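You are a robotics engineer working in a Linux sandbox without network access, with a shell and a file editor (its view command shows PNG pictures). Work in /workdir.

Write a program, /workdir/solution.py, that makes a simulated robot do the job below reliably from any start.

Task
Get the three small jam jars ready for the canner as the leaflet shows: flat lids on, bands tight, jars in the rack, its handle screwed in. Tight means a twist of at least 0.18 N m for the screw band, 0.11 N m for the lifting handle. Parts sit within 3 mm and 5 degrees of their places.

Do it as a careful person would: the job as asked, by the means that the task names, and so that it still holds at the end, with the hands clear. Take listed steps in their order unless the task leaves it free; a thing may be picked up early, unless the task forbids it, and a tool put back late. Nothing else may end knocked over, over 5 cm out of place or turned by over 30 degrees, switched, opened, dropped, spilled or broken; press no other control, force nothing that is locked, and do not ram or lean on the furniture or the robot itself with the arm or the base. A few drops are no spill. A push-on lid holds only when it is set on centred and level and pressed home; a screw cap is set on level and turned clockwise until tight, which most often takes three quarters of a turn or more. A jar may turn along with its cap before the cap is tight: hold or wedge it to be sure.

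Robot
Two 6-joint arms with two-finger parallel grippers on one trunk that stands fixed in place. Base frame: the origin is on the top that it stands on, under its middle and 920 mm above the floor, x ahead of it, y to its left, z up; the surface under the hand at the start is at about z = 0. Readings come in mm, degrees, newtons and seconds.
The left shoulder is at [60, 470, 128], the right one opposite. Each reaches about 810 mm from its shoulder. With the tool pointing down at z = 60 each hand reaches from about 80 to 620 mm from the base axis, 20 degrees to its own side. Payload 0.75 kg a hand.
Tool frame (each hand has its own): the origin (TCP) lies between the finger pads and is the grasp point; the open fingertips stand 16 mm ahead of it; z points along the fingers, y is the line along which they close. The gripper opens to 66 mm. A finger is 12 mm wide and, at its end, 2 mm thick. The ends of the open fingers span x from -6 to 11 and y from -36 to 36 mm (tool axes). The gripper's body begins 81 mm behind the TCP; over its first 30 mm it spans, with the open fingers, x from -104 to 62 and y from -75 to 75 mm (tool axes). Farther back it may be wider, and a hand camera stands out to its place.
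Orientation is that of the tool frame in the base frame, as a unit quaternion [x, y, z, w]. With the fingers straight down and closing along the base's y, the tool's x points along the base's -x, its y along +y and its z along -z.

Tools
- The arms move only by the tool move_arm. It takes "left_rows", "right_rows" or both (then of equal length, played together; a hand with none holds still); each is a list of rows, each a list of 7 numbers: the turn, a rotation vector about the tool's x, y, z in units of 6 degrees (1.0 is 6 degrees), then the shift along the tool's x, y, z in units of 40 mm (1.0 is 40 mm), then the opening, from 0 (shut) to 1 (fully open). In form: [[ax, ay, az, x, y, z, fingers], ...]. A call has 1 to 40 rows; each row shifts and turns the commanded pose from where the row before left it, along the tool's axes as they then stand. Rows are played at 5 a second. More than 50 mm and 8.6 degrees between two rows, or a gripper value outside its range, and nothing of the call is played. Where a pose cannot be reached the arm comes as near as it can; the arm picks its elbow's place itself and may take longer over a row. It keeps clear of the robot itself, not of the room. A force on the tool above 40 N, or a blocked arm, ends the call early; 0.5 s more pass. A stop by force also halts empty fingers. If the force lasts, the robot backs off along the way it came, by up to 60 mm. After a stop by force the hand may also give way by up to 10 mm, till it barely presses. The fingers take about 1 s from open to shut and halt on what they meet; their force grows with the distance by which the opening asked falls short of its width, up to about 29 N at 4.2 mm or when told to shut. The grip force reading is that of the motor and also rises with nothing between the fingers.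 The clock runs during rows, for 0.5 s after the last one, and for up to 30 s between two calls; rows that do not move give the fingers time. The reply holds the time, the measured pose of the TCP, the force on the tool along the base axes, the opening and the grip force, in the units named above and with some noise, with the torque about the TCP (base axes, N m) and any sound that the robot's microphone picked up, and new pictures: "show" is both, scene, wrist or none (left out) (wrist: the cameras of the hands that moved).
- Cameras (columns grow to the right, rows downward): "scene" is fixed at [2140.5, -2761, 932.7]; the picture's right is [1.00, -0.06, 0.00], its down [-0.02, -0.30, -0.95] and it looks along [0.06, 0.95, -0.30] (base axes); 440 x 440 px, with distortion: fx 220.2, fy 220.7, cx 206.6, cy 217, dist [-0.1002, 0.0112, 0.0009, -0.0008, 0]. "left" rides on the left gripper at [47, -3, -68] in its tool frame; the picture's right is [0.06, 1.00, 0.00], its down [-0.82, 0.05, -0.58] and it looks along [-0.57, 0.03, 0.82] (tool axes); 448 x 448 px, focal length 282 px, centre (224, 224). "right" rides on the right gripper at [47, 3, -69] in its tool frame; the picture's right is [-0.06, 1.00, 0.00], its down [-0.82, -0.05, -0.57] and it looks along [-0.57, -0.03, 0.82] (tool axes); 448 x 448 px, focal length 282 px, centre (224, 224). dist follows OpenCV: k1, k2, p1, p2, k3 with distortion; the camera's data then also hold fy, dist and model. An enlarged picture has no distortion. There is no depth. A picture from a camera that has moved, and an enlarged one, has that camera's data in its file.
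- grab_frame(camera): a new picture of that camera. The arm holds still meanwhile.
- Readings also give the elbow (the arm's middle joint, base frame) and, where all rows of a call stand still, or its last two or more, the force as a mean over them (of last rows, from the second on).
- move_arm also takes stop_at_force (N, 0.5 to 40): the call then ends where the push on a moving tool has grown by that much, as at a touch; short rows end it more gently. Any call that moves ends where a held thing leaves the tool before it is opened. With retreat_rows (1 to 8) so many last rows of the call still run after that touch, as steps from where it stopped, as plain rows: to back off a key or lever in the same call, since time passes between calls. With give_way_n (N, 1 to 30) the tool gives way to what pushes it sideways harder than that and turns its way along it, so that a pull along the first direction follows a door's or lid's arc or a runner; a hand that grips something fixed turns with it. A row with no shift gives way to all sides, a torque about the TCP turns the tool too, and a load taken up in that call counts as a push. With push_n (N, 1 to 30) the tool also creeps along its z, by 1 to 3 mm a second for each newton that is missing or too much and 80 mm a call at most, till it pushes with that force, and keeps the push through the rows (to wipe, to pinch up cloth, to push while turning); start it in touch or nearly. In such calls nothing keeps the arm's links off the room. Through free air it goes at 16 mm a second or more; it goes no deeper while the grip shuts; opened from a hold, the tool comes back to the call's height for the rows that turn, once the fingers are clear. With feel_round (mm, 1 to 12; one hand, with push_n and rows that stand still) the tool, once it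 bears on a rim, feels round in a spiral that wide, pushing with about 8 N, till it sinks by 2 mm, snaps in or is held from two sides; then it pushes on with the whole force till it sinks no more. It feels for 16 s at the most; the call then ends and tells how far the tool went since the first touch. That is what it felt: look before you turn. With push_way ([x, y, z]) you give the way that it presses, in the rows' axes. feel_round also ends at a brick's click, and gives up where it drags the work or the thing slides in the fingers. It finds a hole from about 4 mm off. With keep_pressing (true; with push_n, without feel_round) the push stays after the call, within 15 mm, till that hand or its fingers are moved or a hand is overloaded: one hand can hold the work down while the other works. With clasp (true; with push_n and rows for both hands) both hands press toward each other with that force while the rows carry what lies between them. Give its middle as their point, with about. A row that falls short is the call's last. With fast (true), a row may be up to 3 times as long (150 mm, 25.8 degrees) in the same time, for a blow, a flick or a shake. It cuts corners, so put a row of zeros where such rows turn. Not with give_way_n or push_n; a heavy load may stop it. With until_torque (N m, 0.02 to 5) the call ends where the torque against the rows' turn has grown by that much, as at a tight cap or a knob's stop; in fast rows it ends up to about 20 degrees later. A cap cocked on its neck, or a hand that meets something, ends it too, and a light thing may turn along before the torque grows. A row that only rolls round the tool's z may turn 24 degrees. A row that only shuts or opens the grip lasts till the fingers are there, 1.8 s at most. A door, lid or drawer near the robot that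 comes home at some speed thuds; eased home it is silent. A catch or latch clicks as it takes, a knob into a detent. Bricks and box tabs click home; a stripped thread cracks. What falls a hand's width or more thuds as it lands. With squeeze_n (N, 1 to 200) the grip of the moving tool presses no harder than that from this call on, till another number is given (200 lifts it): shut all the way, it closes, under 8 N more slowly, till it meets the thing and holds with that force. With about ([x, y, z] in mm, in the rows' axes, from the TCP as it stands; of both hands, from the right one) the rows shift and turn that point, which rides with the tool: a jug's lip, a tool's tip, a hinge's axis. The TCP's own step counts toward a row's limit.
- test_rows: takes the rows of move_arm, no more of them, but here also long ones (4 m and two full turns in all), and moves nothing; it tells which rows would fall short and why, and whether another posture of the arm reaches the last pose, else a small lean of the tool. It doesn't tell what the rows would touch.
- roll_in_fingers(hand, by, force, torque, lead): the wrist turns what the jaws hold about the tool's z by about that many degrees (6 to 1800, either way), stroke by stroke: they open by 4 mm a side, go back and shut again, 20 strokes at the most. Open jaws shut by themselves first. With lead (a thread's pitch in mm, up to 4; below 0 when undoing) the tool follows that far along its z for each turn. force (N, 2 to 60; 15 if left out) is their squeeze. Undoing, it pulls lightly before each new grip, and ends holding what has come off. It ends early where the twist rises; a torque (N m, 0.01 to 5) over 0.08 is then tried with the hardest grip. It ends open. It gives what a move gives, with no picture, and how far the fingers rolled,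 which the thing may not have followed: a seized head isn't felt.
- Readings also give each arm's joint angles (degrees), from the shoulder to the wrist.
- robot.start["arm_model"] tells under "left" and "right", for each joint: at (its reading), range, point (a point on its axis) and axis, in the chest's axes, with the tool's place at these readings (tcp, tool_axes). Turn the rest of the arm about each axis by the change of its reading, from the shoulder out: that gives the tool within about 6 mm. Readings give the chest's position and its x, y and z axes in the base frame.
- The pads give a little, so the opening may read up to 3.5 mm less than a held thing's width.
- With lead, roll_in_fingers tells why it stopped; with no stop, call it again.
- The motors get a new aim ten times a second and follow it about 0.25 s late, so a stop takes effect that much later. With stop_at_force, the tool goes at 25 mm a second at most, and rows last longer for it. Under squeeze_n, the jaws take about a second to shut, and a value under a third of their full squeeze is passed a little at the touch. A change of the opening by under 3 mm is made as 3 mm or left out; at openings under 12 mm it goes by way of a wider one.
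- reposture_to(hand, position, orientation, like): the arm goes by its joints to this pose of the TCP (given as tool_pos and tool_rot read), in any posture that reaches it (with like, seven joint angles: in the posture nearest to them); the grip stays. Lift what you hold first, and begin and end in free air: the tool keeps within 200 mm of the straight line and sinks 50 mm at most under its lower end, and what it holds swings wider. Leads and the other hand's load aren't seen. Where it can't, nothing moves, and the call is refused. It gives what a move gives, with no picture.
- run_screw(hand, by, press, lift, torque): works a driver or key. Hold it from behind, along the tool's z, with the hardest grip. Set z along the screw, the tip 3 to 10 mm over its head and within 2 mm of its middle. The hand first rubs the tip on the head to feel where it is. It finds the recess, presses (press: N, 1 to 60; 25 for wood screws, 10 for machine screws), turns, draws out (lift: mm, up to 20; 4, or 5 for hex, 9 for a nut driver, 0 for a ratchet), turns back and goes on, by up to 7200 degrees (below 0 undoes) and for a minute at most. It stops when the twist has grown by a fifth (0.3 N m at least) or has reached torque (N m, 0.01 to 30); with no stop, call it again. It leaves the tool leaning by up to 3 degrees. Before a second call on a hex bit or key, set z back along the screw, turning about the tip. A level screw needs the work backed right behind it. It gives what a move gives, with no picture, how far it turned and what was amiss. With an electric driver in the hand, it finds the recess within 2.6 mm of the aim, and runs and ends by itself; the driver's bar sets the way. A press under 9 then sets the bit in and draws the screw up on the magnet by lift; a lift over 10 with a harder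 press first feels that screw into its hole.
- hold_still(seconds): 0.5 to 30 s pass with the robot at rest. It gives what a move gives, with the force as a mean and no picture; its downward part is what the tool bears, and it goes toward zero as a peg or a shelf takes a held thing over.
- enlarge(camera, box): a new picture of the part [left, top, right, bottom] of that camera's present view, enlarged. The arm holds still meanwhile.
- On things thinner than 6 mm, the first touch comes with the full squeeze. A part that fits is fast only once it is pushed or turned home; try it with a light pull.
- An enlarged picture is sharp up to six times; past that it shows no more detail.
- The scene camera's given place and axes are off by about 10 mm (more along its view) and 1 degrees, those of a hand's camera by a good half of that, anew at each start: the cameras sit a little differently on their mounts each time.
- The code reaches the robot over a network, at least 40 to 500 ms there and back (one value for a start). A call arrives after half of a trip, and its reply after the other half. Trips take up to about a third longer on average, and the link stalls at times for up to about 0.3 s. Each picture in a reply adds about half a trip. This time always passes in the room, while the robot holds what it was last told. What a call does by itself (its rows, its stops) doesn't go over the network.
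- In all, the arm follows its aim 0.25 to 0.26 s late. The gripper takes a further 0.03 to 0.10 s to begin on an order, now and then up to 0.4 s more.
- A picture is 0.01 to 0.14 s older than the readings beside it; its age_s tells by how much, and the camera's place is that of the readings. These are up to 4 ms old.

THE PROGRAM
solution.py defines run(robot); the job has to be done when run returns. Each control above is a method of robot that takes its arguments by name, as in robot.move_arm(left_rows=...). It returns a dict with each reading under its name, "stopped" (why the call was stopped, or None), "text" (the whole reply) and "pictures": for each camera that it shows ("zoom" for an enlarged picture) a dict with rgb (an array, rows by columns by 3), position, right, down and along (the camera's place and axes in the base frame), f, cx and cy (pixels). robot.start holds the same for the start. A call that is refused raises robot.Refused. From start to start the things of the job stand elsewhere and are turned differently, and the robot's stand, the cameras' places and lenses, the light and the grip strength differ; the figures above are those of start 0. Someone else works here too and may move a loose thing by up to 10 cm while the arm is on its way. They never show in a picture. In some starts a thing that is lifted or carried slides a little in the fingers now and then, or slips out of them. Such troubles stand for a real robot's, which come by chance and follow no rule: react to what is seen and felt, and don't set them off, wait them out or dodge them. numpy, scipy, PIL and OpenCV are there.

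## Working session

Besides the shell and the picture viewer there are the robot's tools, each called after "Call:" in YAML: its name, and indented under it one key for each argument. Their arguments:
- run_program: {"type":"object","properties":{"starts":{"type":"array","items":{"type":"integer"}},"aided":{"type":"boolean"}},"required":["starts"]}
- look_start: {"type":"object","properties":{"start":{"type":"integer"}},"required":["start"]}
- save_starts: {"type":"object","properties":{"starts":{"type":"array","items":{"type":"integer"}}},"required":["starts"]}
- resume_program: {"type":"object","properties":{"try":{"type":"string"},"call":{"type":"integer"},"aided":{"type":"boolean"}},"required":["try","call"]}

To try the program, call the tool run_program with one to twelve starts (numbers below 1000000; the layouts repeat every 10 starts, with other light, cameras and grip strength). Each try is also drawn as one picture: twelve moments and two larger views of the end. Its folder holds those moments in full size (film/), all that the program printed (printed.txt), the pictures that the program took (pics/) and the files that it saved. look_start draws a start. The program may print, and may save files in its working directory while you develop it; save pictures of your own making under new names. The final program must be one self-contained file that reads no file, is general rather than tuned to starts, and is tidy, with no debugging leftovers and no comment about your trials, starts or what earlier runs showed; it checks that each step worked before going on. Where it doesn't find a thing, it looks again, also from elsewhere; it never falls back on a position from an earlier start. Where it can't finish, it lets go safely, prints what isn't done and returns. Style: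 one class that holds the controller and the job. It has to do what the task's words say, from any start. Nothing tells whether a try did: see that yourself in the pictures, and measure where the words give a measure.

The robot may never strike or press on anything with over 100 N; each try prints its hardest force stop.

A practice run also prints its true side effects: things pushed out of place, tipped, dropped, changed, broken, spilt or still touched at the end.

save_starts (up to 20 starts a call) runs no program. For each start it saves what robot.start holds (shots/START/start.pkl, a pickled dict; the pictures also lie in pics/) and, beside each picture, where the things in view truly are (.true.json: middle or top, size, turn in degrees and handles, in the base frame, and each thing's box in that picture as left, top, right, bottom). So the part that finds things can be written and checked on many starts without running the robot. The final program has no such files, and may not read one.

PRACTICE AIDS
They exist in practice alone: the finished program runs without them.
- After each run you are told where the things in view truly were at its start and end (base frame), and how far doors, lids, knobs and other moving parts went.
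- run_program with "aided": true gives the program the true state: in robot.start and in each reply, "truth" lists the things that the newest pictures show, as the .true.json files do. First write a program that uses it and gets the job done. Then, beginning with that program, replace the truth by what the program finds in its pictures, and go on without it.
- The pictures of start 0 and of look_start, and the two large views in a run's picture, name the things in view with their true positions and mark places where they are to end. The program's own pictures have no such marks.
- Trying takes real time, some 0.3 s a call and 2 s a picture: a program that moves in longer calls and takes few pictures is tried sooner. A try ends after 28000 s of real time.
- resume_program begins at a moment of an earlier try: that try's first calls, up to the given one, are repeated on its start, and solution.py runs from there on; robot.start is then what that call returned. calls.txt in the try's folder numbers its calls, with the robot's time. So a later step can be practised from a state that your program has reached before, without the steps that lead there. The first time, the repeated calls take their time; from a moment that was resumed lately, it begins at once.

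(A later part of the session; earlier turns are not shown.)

View /workdir/v/end_030.png

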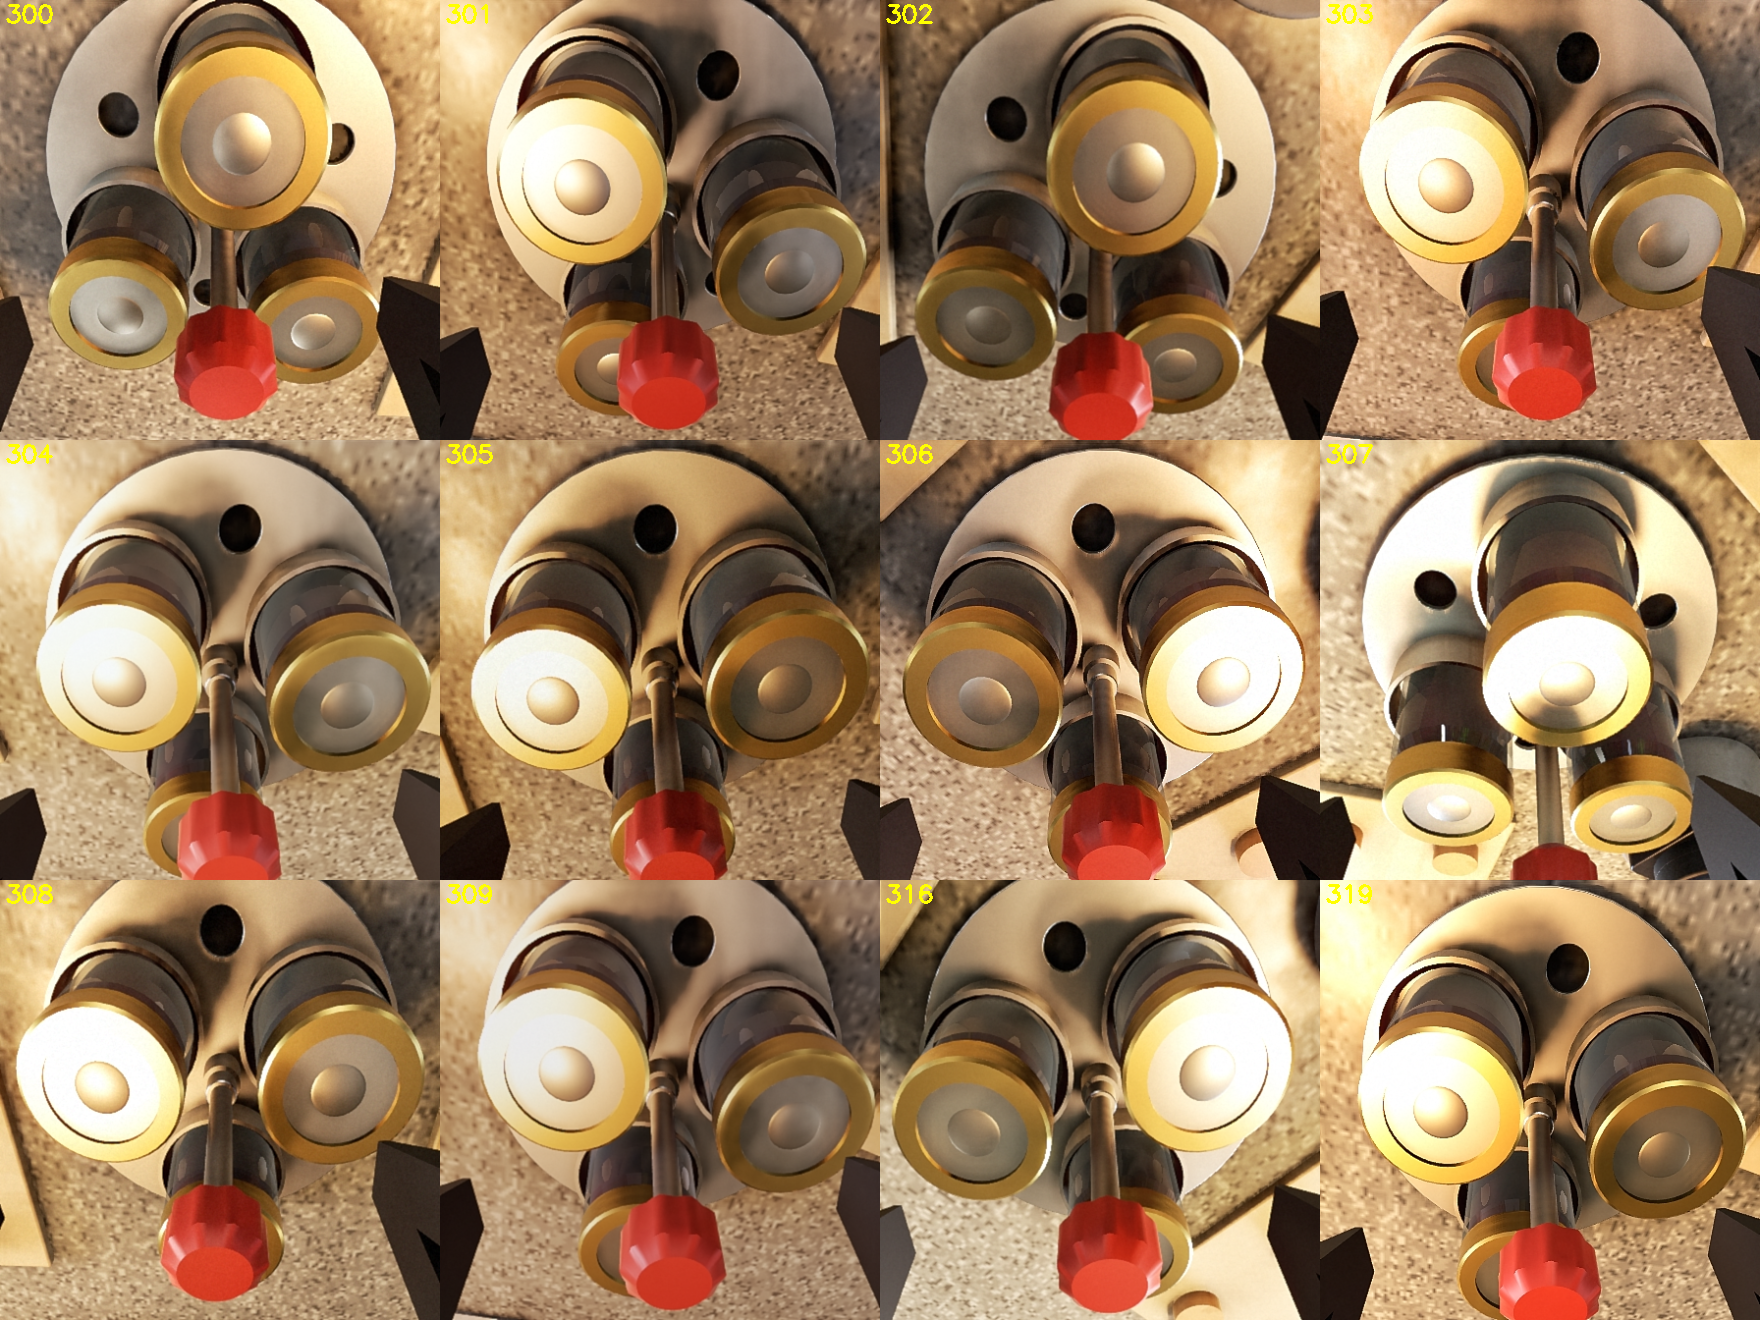

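```bash
cd /workdir && ls && wc -l src/*.py ex/*.py
```

```text
build.sh
ex
old
pics
runs
shots
solution.py
src
start0
tools
v
    95 src/a_geo.py
   128 src/b_kin.py
   145 src/c_cal.py
   104 src/d_room.py
   208 src/e_fit.py
   166 src/f_find.py
   616 src/m_ctl.py
   490 src/n_job.py
    79 ex/base.py
    62 ex/dev.py
    10 ex/e1.py
    22 ex/e2.py
    20 ex/full.py
    39 ex/h.py
     3 ex/s1.py
    30 ex/x10.py
    21 ex/x11.py
    12 ex/x12.py
     8 ex/x13.py
    29 ex/x3.py
    17 ex/x4.py
    16 ex/x5.py
    15 ex/x6.py
    17 ex/x7.py
    28 ex/x8.py
    19 ex/x9.py
    22 ex/y1.py
    61 ex/z1.py
    19 ex/z2.py
  2501 total
```

```bash
cd /workdir && cat src/n_job.py
```

```text
    # ------------------------------------------------------------ taking and setting down

    def placed(self, kind, place):
        return next((part for part in self.parts if part.place == place and part.kind in (kind, "closed jar")), None)

    def lacking(self, kind):
        """The places that have no part of this kind yet."""
        return [place for place in ((STUD,) if kind == "handle" else CUPS) if not self.placed(kind, place)]

    def loose(self, kind):
        return [part for part in self.parts if part.kind.endswith(kind) and part.place is None]

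    def base_of(self, kind, place):
        return self.rack if SEATS[kind][0] == "rack" else self.placed(SEATS[kind][0], place)

    def seat(self, kind, place):
        """The frame in which a part rests when it has been set on."""
        base = self.base_of(kind, place)
        return pose(np.eye(3), apply(base.frame, SPOTS[place] * (base is self.rack) + SEATS[kind][1] * UP))

    def nearest_hand(self, part):
        return min(HANDS, key=lambda hand: np.linalg.norm(part.frame[:3, 3] - self.arms[hand].shoulder))

    def pick(self, hand, part, held):
        arm, grasp = self.arms[hand], GRASPS[part.kind]
        tool = self.pose_at(hand, part, held, part.frame)[1]
        if tool is None:
            raise Setback("no way to take the " + part.kind)
        arm.opening = grasp.open
        self.travel(hand, backed(tool, grasp.back + 25))
        self.take_hold(hand, part, tool)
        self.lift(hand, part, grasp.rise)

    def take_hold(self, hand, part, tool):
        """From over a part: makes sure of where it is, goes down and shuts the fingers on it."""
        grasp, before = GRASPS[part.kind], part.frame
        self.confirm(hand, part)
        tool = shifted(tool, part.frame[:3, 3] - before[:3, 3])
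        self.glide(hand, backed(tool, grasp.back))
        self.settle(hand, backed(tool, grasp.back), 1.5)
        self.glide(hand, tool, 8)
        self.settle(hand, tool, 0.7)
        if grasp.dip:
            self.glide(hand, backed(tool, -grasp.dip), 2, free=False)
        self.shut(hand, part.kind)

    def shut(self, hand, kind):
        self.grip(hand, 0)
        if not self.grips(hand, kind):
            raise Setback("the fingers did not shut on the " + kind)

    def take_load(self, hand, part, origin):
        """Notes that the fingers have a part, centred between them, and where to put it back."""
        arm, held = self.arms[hand], inverse(self.tool(hand)) @ part.frame
        arm.load, arm.origin = part, origin
        arm.held = shifted(held, -apply(held, grip_height(part.kind, held) * UP)[1] * np.array([0, 1, 0]))

    def lift(self, hand, part, rise):
        self.take_load(hand, part, part.frame)
        self.glide(hand, shifted(self.tool(hand), rise * UP))
        if not self.grips(hand, part.kind):
            raise Setback("the %s did not come along" % part.kind)

    def over(self, hand, tool, frame):
        """The pose nearest to the given one in which the hand has its load at the frame."""
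        held = self.arms[hand].held
        tool = swung(tool, tool[:3, 3], turn_between((tool @ held)[:3, 2], frame[:3, 2]))
        return shifted(tool, frame[:3, 3] - (tool @ held)[:3, 3])

    def carry(self, hand, frame):
        """Takes the load over a frame. Returns the tool pose for setting it down there."""
        arm, grasp = self.arms[hand], GRASPS[self.arms[hand].load.kind]
        tool = self.pose_at(hand, arm.load, arm.held, shifted(frame, 1.5 * grasp.dip * UP))[1]
        if tool is None:
            raise Setback("no way to set down the " + arm.load.kind)
        self.travel(hand, shifted(self.over(hand, tool, frame), grasp.rise * UP))
        return tool

    def set_down(self, hand, tool, frame):
        """From over the frame: lowers the load on to it and lets go. A lid is let go just over
        it, where the fingertips would else come down on the jar's rim. The handle is looked at
        from higher up, where the jars do not hide its foot."""
        arm, kind = self.arms[hand], self.arms[hand].load.kind
        entry = lookout = GRASPS[kind].entry
        if kind == "handle":
            lookout, entry = GRASPS[kind].rise, entry + HOLDER_DEPTH * (frame is arm.origin)
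        for attempt in range(5):
            self.glide(hand, shifted(self.over(hand, tool, frame), lookout * UP))
            self.check_load(hand)
            tool = shifted(self.over(hand, tool, frame), (attempt > 1) * level(attempt * 120 * DEG))
            tips = apply(tool, [[-6, 0, 16], [6, 0, 16]])[:, 2].min() - frame[2, 3]
            release = max(-1.5, 2.5 - tips) if kind == "lid" else -1.5
            self.settle(hand, shifted(tool, entry * UP), 0.5, min(2.5, entry / 4), arm.held[:3, 3])
            self.glide(hand, shifted(tool, release * UP), 3, free=False)
            arm.load.frame = self.tool(hand) @ arm.held
            self.note("down", arm.load, arm.load.frame, 0, [], frame)
            if arm.load.frame[2, 3] - frame[2, 3] < max(release, 0) + max(2.8, entry / 5):
                break
        else:
            if kind not in DISCS:
                raise Setback("the %s does not go down into its place" % kind)
        self.let_go(hand, kind)

    def let_go(self, hand, kind):
        grasp, self.arms[hand].load = GRASPS[kind], None
        self.grip(hand, grasp.open)
        self.glide(hand, backed(self.tool(hand), grasp.back + 25))

    def sits(self, part, place):
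        if self.base_of(part.kind, place) is None:
            return False
        off = part.frame[:3, 3] - self.seat(part.kind, place)[:3, 3]
        return (np.linalg.norm(off[:2]) < (2.6 if part.kind == "lid" else 4) and -10 < off[2] < 2.5
                and tilt_of(part.frame) < 4 * DEG)

    def inspect(self, place, hand=None):
        """Looks at a place on the rack and takes over what is there. What is there but does not sit
        counts as loose, and what is not screwed down as not tight. Returns the uppermost part, or None."""
        stack = [new_part(kind, pose(np.eye(3), apply(self.rack.frame, SPOTS[place] + height * UP)))
                 for kind, height in STACKS[place].items()]
        known = self.stack_of(stack[0].frame, stack[0])[1:]
        placed = {part.kind: part for part in known if part.place is not None}
        self.parts += stack
        top = self.sight(hand or self.nearest_hand(stack[0]), *stack, *(part for part in known if part.place is None),
                         tries=2 if known else 1)
        self.forget(known + stack)
        if top is None:
            return None
        under = [placed.get(part.kind, part) for part in stack[1:]
                 if top.kind in DISCS and part.kind != top.kind and top.frame[2, 3] > 60]
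        for part in under:
            part.place = place
        self.parts[1:1] = [top] + under
        if top.kind in STACKS[place] and self.sits(top, place):
            if top.kind == "band":
                self.forget(under)
                top.kind = "closed jar"
            home = top.kind in HOME and top.frame[2, 3] - self.rack.frame[2, 3] < HOME[top.kind] + 2
            top.place, top.tight = place, home and top.kind in placed and placed[top.kind].tight
        return top

    def look_over(self):
        self.locate(self.nearest_hand(self.rack), self.rack)
        for place in (STUD, *CUPS):
            self.inspect(place)

    def forget(self, parts):
        self.parts = [part for part in self.parts if not any(part is other for other in parts)]

    def free_frames(self, part):
        """Frames in which a part can be put down with room round it, nearest first."""
        spots = np.mgrid[(*(slice(low + 60, high - 60, 25) for low, high in WORK_AREA.T), slice(0, 1))].reshape(3, -1).T
        spots = spots[(np.abs(off_boards(self.boards, spots)) > 45)
                      & (distance_to(self.solids([part]), spots + 20 * UP) > 55 + HEIGHT[part.kind] / 4)]
        for spot in sorted(spots, key=lambda spot: np.linalg.norm(spot - middle_of(part))):
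            spot = spot + ground_height(self.boards, spot) * UP
            if part.kind != "handle":
                yield pose(np.eye(3), spot - BULK[part.kind][0][2] * UP)
            if part.kind not in DISCS and tilt_of(part.frame) > 50 * DEG:
                radius = max(piece[3] for piece in BULK[part.kind])
                yield from (lying(part.kind, spot + radius * UP, angle * DEG) for angle in range(0, 360, 45))

    def ways_to_take(self, part):
        """Each hand and hold with which a part can be picked up, the best first."""
        ways = [(cost + self.pose_at(hand, part, held, part.frame)[0], hand, held)
                for cost, held in holds_for(part.kind, part.frame, for_seat=False) for hand in HANDS]
        return [way[1:] for way in sorted(ways, key=lambda way: way[0]) if np.isfinite(way[0])]

    def shunt(self, part, seat):
        """Puts a part that cannot be taken straight to its seat down somewhere handier."""
        ways = self.ways_to_take(part)[:12]
        for frame in itertools.islice(self.free_frames(part), 400):
            way = next((way for way in ways if self.pose_at(way[0], part, way[1], frame)[0] < 3), None)
            if way and self.plan_transfer(part, frame, seat):
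                self.pick(way[0], part, way[1])
                self.set_down(way[0], self.carry(way[0], frame), frame)
                return True
        return False

    def plan_meeting(self, giver, kind, held, spot):
        """Two tool poses over a spot, in which the other hand can take a disc crosswise from the giver."""
        hands, local, room, options = (giver, OTHER[giver]), hand_points(GRASPS[kind].open), self.room(), []
        for rotation in Rotation.from_quat(self.draws.normal(size=(2500, 4))).as_matrix():
            frame = pose(rotation, spot + self.draws.uniform([-50, -50, 170], [50, 50, 260]))
            across = pose(turn(self.draws.choice([-90, 90]) * DEG * UP), np.zeros(3))
            tools, cost = (frame @ inverse(held), frame @ across @ inverse(holding(kind, 0))), 0
            for (hand, tool), back in itertools.product(zip(hands, tools), (0, 45)):
                cost += strain(self.arms[hand], backed(tool, back)) if cost < np.inf else 0
            options.append((cost, tools))
        for cost, tools in sorted(options, key=lambda option: option[0]):
            if np.isinf(cost):
                return None
            room.other = arm_points(self.arms[giver], posture_for(self.arms[giver], tools[0]), local)
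            if np.isfinite(self.crowding(hands[1], tools[1], local, room)
                           + self.crowding(giver, tools[0], local, self.room())):
                return tools
        return None

    def hand_over(self, part, seat):
        """Rights a lid or a band that lies on its top or edge, by passing it from hand to hand."""
        for giver, held in self.ways_to_take(part)[:6]:
            taker, upright = OTHER[giver], holding(part.kind, 0)
            frames = (frame for frame in self.free_frames(part)
                      if self.pose_at(taker, part, upright, frame)[0] < 2 and self.plan_transfer(part, frame, seat))
            for frame in itertools.islice(frames, 0, 12, 4):
                if tools := self.plan_meeting(giver, part.kind, held, frame[:3, 3]):
                    self.pick(giver, part, held)
                    self.meet(giver, *tools, frame)
                    self.set_down(taker, self.carry(taker, frame), frame)
                    return True
        return False

    def meet(self, giver, offering, taking, frame):
        """Passes the giver's load to the other hand, which is to put it down at the frame."""
        arm, taker = self.arms[giver], OTHER[giver]
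        part, grasp = arm.load, GRASPS[arm.load.kind]
        self.travel(giver, offering)
        self.check_load(giver)
        part.frame = self.tool(giver) @ arm.held
        taking = swung(taking, taking[:3, 3], turn_between(taking[:3, 2], -part.frame[:3, 2]))
        taking = shifted(taking, part.frame[:3, 3] - (taking @ holding(part.kind, 0))[:3, 3])
        self.arms[taker].opening = grasp.open
        self.travel(taker, backed(taking, grasp.back + 25), alone=False)
        self.take_hold(taker, part, taking)
        self.take_load(taker, part, frame)
        self.let_go(giver, part.kind)

    def mount(self, kind):
        """Takes a loose part of this kind to a free place, and looks how it sits there."""
        def urgency(part):
            distance = np.linalg.norm(part.frame[:2, 3] - self.rack.frame[:2, 3])
            covered = any(0 < (middle_of(other) - middle_of(part))[2] and other.place is None
                          and np.linalg.norm(middle_of(other) - middle_of(part)) < 45 for other in self.parts[1:])
            return covered, distance > 110, tilt_of(part.frame) < 50 * DEG, distance

        loose = self.loose(kind)[:len(self.lacking(kind))]
        if not loose:
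            raise Setback("no %s is to be seen" % kind)
        crowd = np.mean([part.frame[:3, 3] for part in loose], 0)
        places = sorted(self.lacking(kind), key=lambda place: -np.linalg.norm(self.seat(kind, place)[:3, 3] - crowd))
        for part in sorted(loose, key=urgency):
            self.locate(self.nearest_hand(part), part)
            seats = {place: self.seat(part.kind, place) for place in places}
            for place, seat in seats.items():
                if plan := self.plan_transfer(part, part.frame, seat):
                    return self.transfer(*plan, part, place)
            if (self.hand_over if kind in DISCS else self.shunt)(part, seats[places[0]]):
                return
        raise Setback("the %s cannot be taken to its place" % kind)

    def transfer(self, hand, held, part, place):
        base = self.base_of(part.kind, place)
        if not any(base is other for other in self.stack_of(part.frame, part)):
            self.locate(hand, base)
        self.pick(hand, part, held)
        self.put(hand, self.carry(hand, self.seat(part.kind, place)), place)

    def put(self, hand, tool, place):
        """From over a place on the rack: sets the load down there, and looks how it sits."""
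        kind = self.arms[hand].load.kind
        if not self.rack_stands(hand):
            self.carry(hand, pose(np.eye(3), self.outlook(hand, *REST)[:3, 3] - 140 * UP))
            self.arms[hand].resting = True
            self.locate(OTHER[hand], self.rack)
            tool = self.carry(hand, self.seat(kind, place))
        self.set_down(hand, tool, self.seat(kind, place))
        top = self.inspect(place, hand)
        if top is None or top.kind not in (kind, "closed jar"):
            raise Setback("the %s is not where it was put" % kind)

    # ------------------------------------------------------------ screwing

    def plan_screwing(self, part):
        """The hand that can best turn a part from straight above, its first pose, and its stroke."""
        grasp, options = GRASPS[part.kind], []
        room, local = self.room(self.stack_of(part.frame, part)), hand_points(grasp.open)
        point = apply(part.frame, (grasp.height + grasp.depth) * UP)
        for hand, arm in self.arms.items():
            start, run = None, 0
            for roll in np.arange(-160, 161, 10) * DEG:
                tool = pose(pointing(azimuth_of(point - arm.shoulder), 0, roll), point)
                poses = [tool, backed(tool, grasp.back + 25)]
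                cost = strain(arm, backed(tool, grasp.back + 25 if part.kind == "handle" else grasp.rise))
                if np.isfinite(cost) and all(np.isfinite(self.crowding(hand, p, local, room)) for p in poses):
                    start, run = (tool, 0) if start is None else (start, run + 10 * DEG)
                    options.append((np.linalg.norm(point - arm.shoulder) / 200 - run, hand, start, run))
                else:
                    start = None
        if not options or max(option[3] for option in options) < 60 * DEG:
            raise Setback("no room to turn the " + part.kind)
        return min(options, key=lambda option: option[0])[1:]

    def stroke(self, hand, angle, step, pitch=0.0, press=0.0, **options):
        """Turns clockwise by the wrist alone, following a thread down and pressing (by mm of the
        arm's give). Tells whether the twist rose."""
        arm = self.arms[hand]
        lower = self.posture(hand, shifted(self.tool(hand), -(0.5 + pitch * angle / (2 * np.pi)) * UP), arm.joints)
        change = angle * clockwise(arm) + (lower - arm.joints) * (pitch > 0)
        shares = np.linspace(0, 1, int(np.ceil(angle / step)) + 1)[1:, None]
        commands, _ = self.lead(hand, arm.joints + press * downwards(arm) + shares * change)
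        if press:
            self.play({hand: commands[:1] * 2})
        return self.play({hand: commands}, **options)

    def tighten(self, hand, kind, press=0.0):
        """Winds the wrist on in small steps. Tells whether the twist got as high as it should,
        or at least stayed well over what is asked while the fingers slipped."""
        arm, twists = self.arms[hand], [0.0]
        self.stroke(hand, 0.3 * DEG, DEG, press=press)
        for _ in range(30):
            twists.append(self.reply[hand + "_moment"][2] - WRIST_FRICTION)
            self.note("twist", None, None, twists[-1], [])
            if max(min(twists[-2:]), np.mean(twists[-4:]) + 0.03) > TWIST[kind]:
                return True
            step = 0 if twists[-1] > TWIST[kind] else np.clip((TWIST[kind] + 0.04 - twists[-1]) * 3, 0.3, 1) * DEG
            self.play({hand: [arm.command + step * clockwise(arm)] * 2})
        return np.mean(twists[-8:]) > 0.78 * TWIST[kind]

    def regrip(self, hand, part, tool):
        """Lets go of a part, rolls back to the tool pose's turn and takes it again at its middle."""
        grasp = GRASPS[part.kind]
        sunk = self.tool(hand)[2, 3] - grasp.height - grasp.depth
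        self.grip(hand, grasp.open)
        part.frame = pose(np.eye(3), [*part.frame[:2, 3], sunk])
        tool = pose(tool[:3, :3], apply(part.frame, (grasp.height + grasp.depth) * UP))
        self.drive(hand, self.sweep(hand, self.arms[hand].joints, self.posture(hand, tool)))
        self.confirm(hand, part)
        self.settle(hand, pose(tool[:3, :3], apply(part.frame, (grasp.height + grasp.depth) * UP)), 0.6)
        self.shut(hand, part.kind)

    def begin_screwing(self, part):
        hand, tool, angle = self.plan_screwing(part)
        grasp = GRASPS[part.kind]
        self.arms[hand].opening = grasp.open
        self.travel(hand, backed(tool, grasp.back + 25))
        self.take_hold(hand, part, tool)
        return hand, tool, angle

    def screw_handle(self, handle):
        """Screws the handle down. The hand presses the rack to the top, so that it stays put."""
        hand, tool, angle = self.begin_screwing(handle)
        for _ in range(int(2600 * DEG / angle)):
            rose = self.stroke(hand, angle - 30 * DEG, 3 * DEG, PITCH["handle"], press=3, until_torque=0.12)
            self.note("stroke", handle, self.tool(hand), rose, [])
            if rose and self.tighten(hand, "handle", press=3):
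                break
            self.regrip(hand, handle, tool)
        else:
            raise Setback("the handle does not get tight")
        handle.tight = True
        self.let_go(hand, "handle")

    def screw_band(self, jar):
        """Runs a band down in the rack, where the jar then turns along, and tightens it in the air."""
        hand, tool, angle = self.begin_screwing(jar)
        for _ in range(int(1100 * DEG / angle) + 1):
            top = jar.frame[2, 3]
            self.stroke(hand, angle, 6 * DEG, PITCH[jar.kind], press=2)
            self.note("stroke", jar, self.tool(hand), 0, [])
            self.regrip(hand, jar, tool)
            if (top - jar.frame[2, 3] < 0.4 * PITCH[jar.kind] * angle / (2 * np.pi)
                    or jar.frame[2, 3] < self.seat(jar.kind, jar.place)[2, 3] + 0.7):
                break
        self.tighten_aloft(hand, jar, angle)

    def plan_holding(self, hand, jar):
        """Where a hand that has a jar by its band takes it, and the other hand's pose at its body."""
        arm, room, options = self.arms[hand], self.room([jar]), []
        inward = level(azimuth_of(arm.shoulder - jar.frame[:3, 3]))
        for rise, pull, lean in itertools.product((115, 135, 155, 180), (0, 25, 50), (90, 80)):
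            way, held = rise * UP + pull * inward, inverse(pose(pointing(0, lean * DEG), -WAIST * UP))
            cost, side = self.best_pose(OTHER[hand], "jar", held, shifted(jar.frame, way), room, 75, 0)
            options.append((cost + rise / 150 + pull / 25 + strain(arm, shifted(self.tool(hand), way)), way, side))
        cost, way, side = min(options, key=lambda option: option[0])
        if np.isinf(cost):
            raise Setback("no room to hold a jar")
        return way, side

    def tighten_aloft(self, hand, jar, angle):
        """Lifts the jar by its band over its cup, holds it with the other hand and tightens."""
        arm, helper, rise = self.arms[hand], OTHER[hand], GRASPS[jar.kind].rise
        way, side = self.plan_holding(hand, jar)
        self.lift(hand, jar, rise)
        self.glide(hand, shifted(self.tool(hand), way - rise * UP))
        self.arms[helper].opening = FULL_OPENING
        self.travel(helper, backed(side, 75), alone=False)
        self.check_load(hand)
        side = pose(side[:3, :3], apply(self.tool(hand) @ arm.held, -WAIST * UP))
        self.glide(helper, backed(side, 50))
        self.settle(helper, backed(side, 50), 1.5)
        self.glide(helper, side, 8)
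        self.settle(helper, side, 0.9)
        self.shut(helper, "jar")
        rose = any(self.stroke(hand, 38 * DEG, DEG, until_torque=0.08) for _ in range(int(angle / (45 * DEG))))
        jar.tight = rose and self.tighten(hand, jar.kind)
        self.relax(hand)
        self.let_go(helper, "jar")
        self.rest(helper)
        self.anchor(hand)
        self.glide(hand, shifted(self.tool(hand), rise * UP - way))
        self.put(hand, self.tool(hand), jar.place)

    # ------------------------------------------------------------ the job

    def undone(self):
        """What is still to do, in the leaflet's order, as (words, action, argument)."""
        def mounting(kind, words):
            return [(words, self.mount, kind)] * len(self.lacking(kind))

        def screwing(kind, words, action):
            return [(words, action, part) for part in self.parts
                    if part.kind == kind and part.place is not None and not part.tight]

        return (mounting("jar", "a jar into the rack") + mounting("lid", "a lid on to its jar")
                + screwing("closed jar", "a band tight", self.screw_band) + mounting("band", "a band on to its jar")
                + mounting("handle", "the handle on to the rack")
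                + screwing("handle", "the handle tight", self.screw_handle))

    def withdraw(self, hand, direction):
        """Moves the hand a little way in a direction, as far as its reach allows."""
        for distance in (60, 30, 15):
            target = shifted(self.tool(hand), distance * direction)
            if np.isfinite(strain(self.arms[hand], target)):
                return self.glide(hand, target)

    def put_back(self, hand):
        """Puts the load down where it came from, or else at a free spot."""
        arm, part = self.arms[hand], self.arms[hand].load
        for frame in [arm.origin, *itertools.islice(self.free_frames(part), 0, 45, 9)]:
            if arm.load is not None and self.grips(hand, part.kind):
                try:
                    self.withdraw(hand, UP / 2)
                    self.set_down(hand, self.carry(hand, frame), frame)
                except (Setback, self.robot.Refused) as setback:
                    print("Could not put down the %s: %s" % (part.kind, setback))
        if arm.load is not None:
            arm.load = None
            self.forget([part])

    def recover(self):
        """Puts back what is held and takes both hands out of the way."""
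        for hand in sorted(HANDS, key=lambda hand: self.arms[hand].load is not None):
            arm = self.arms[hand]
            arm.command = arm.joints
            self.anchor(hand)
            if arm.load is not None:
                self.put_back(hand)
            if arm.opening < FULL_OPENING or self.tool(hand)[2, 3] < 200:
                self.relax(hand)
                self.grip(hand, FULL_OPENING)
                self.withdraw(hand, -self.tool(hand)[:3, 2])
            self.rest(hand)

    def attempt(self, number):
        """Takes stock, and works until all is done and has been looked over."""
        if number:
            self.recover()
        if self.rack is None:
            doubtful = self.take_stock(self.calibrate())
            self.add_stands()
        else:
            doubtful = self.take_stock(self.survey(SURVEY + OTHER_SURVEYS[number % 3]))
            self.look_over()
        self.search(doubtful)
        for _ in range(40):
            if not self.undone():
                return
            _, action, argument = self.undone()[0]
            action(argument)
            if not self.undone():
                self.look_over()

    def work(self):
        for number in range(14):
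            try:
                self.attempt(number)
                break
            except (Setback, self.robot.Refused) as setback:
                print("Setback:", setback)
                self.note("setback", None, None, 0, [])
        with contextlib.suppress(Setback, self.robot.Refused):
            self.recover()
        for words, _, _ in self.undone():
            print("Not done:", words)
        if not self.undone():
            print("The jars are ready for the canner.")


def run(robot):
    Canner(robot).work()
```

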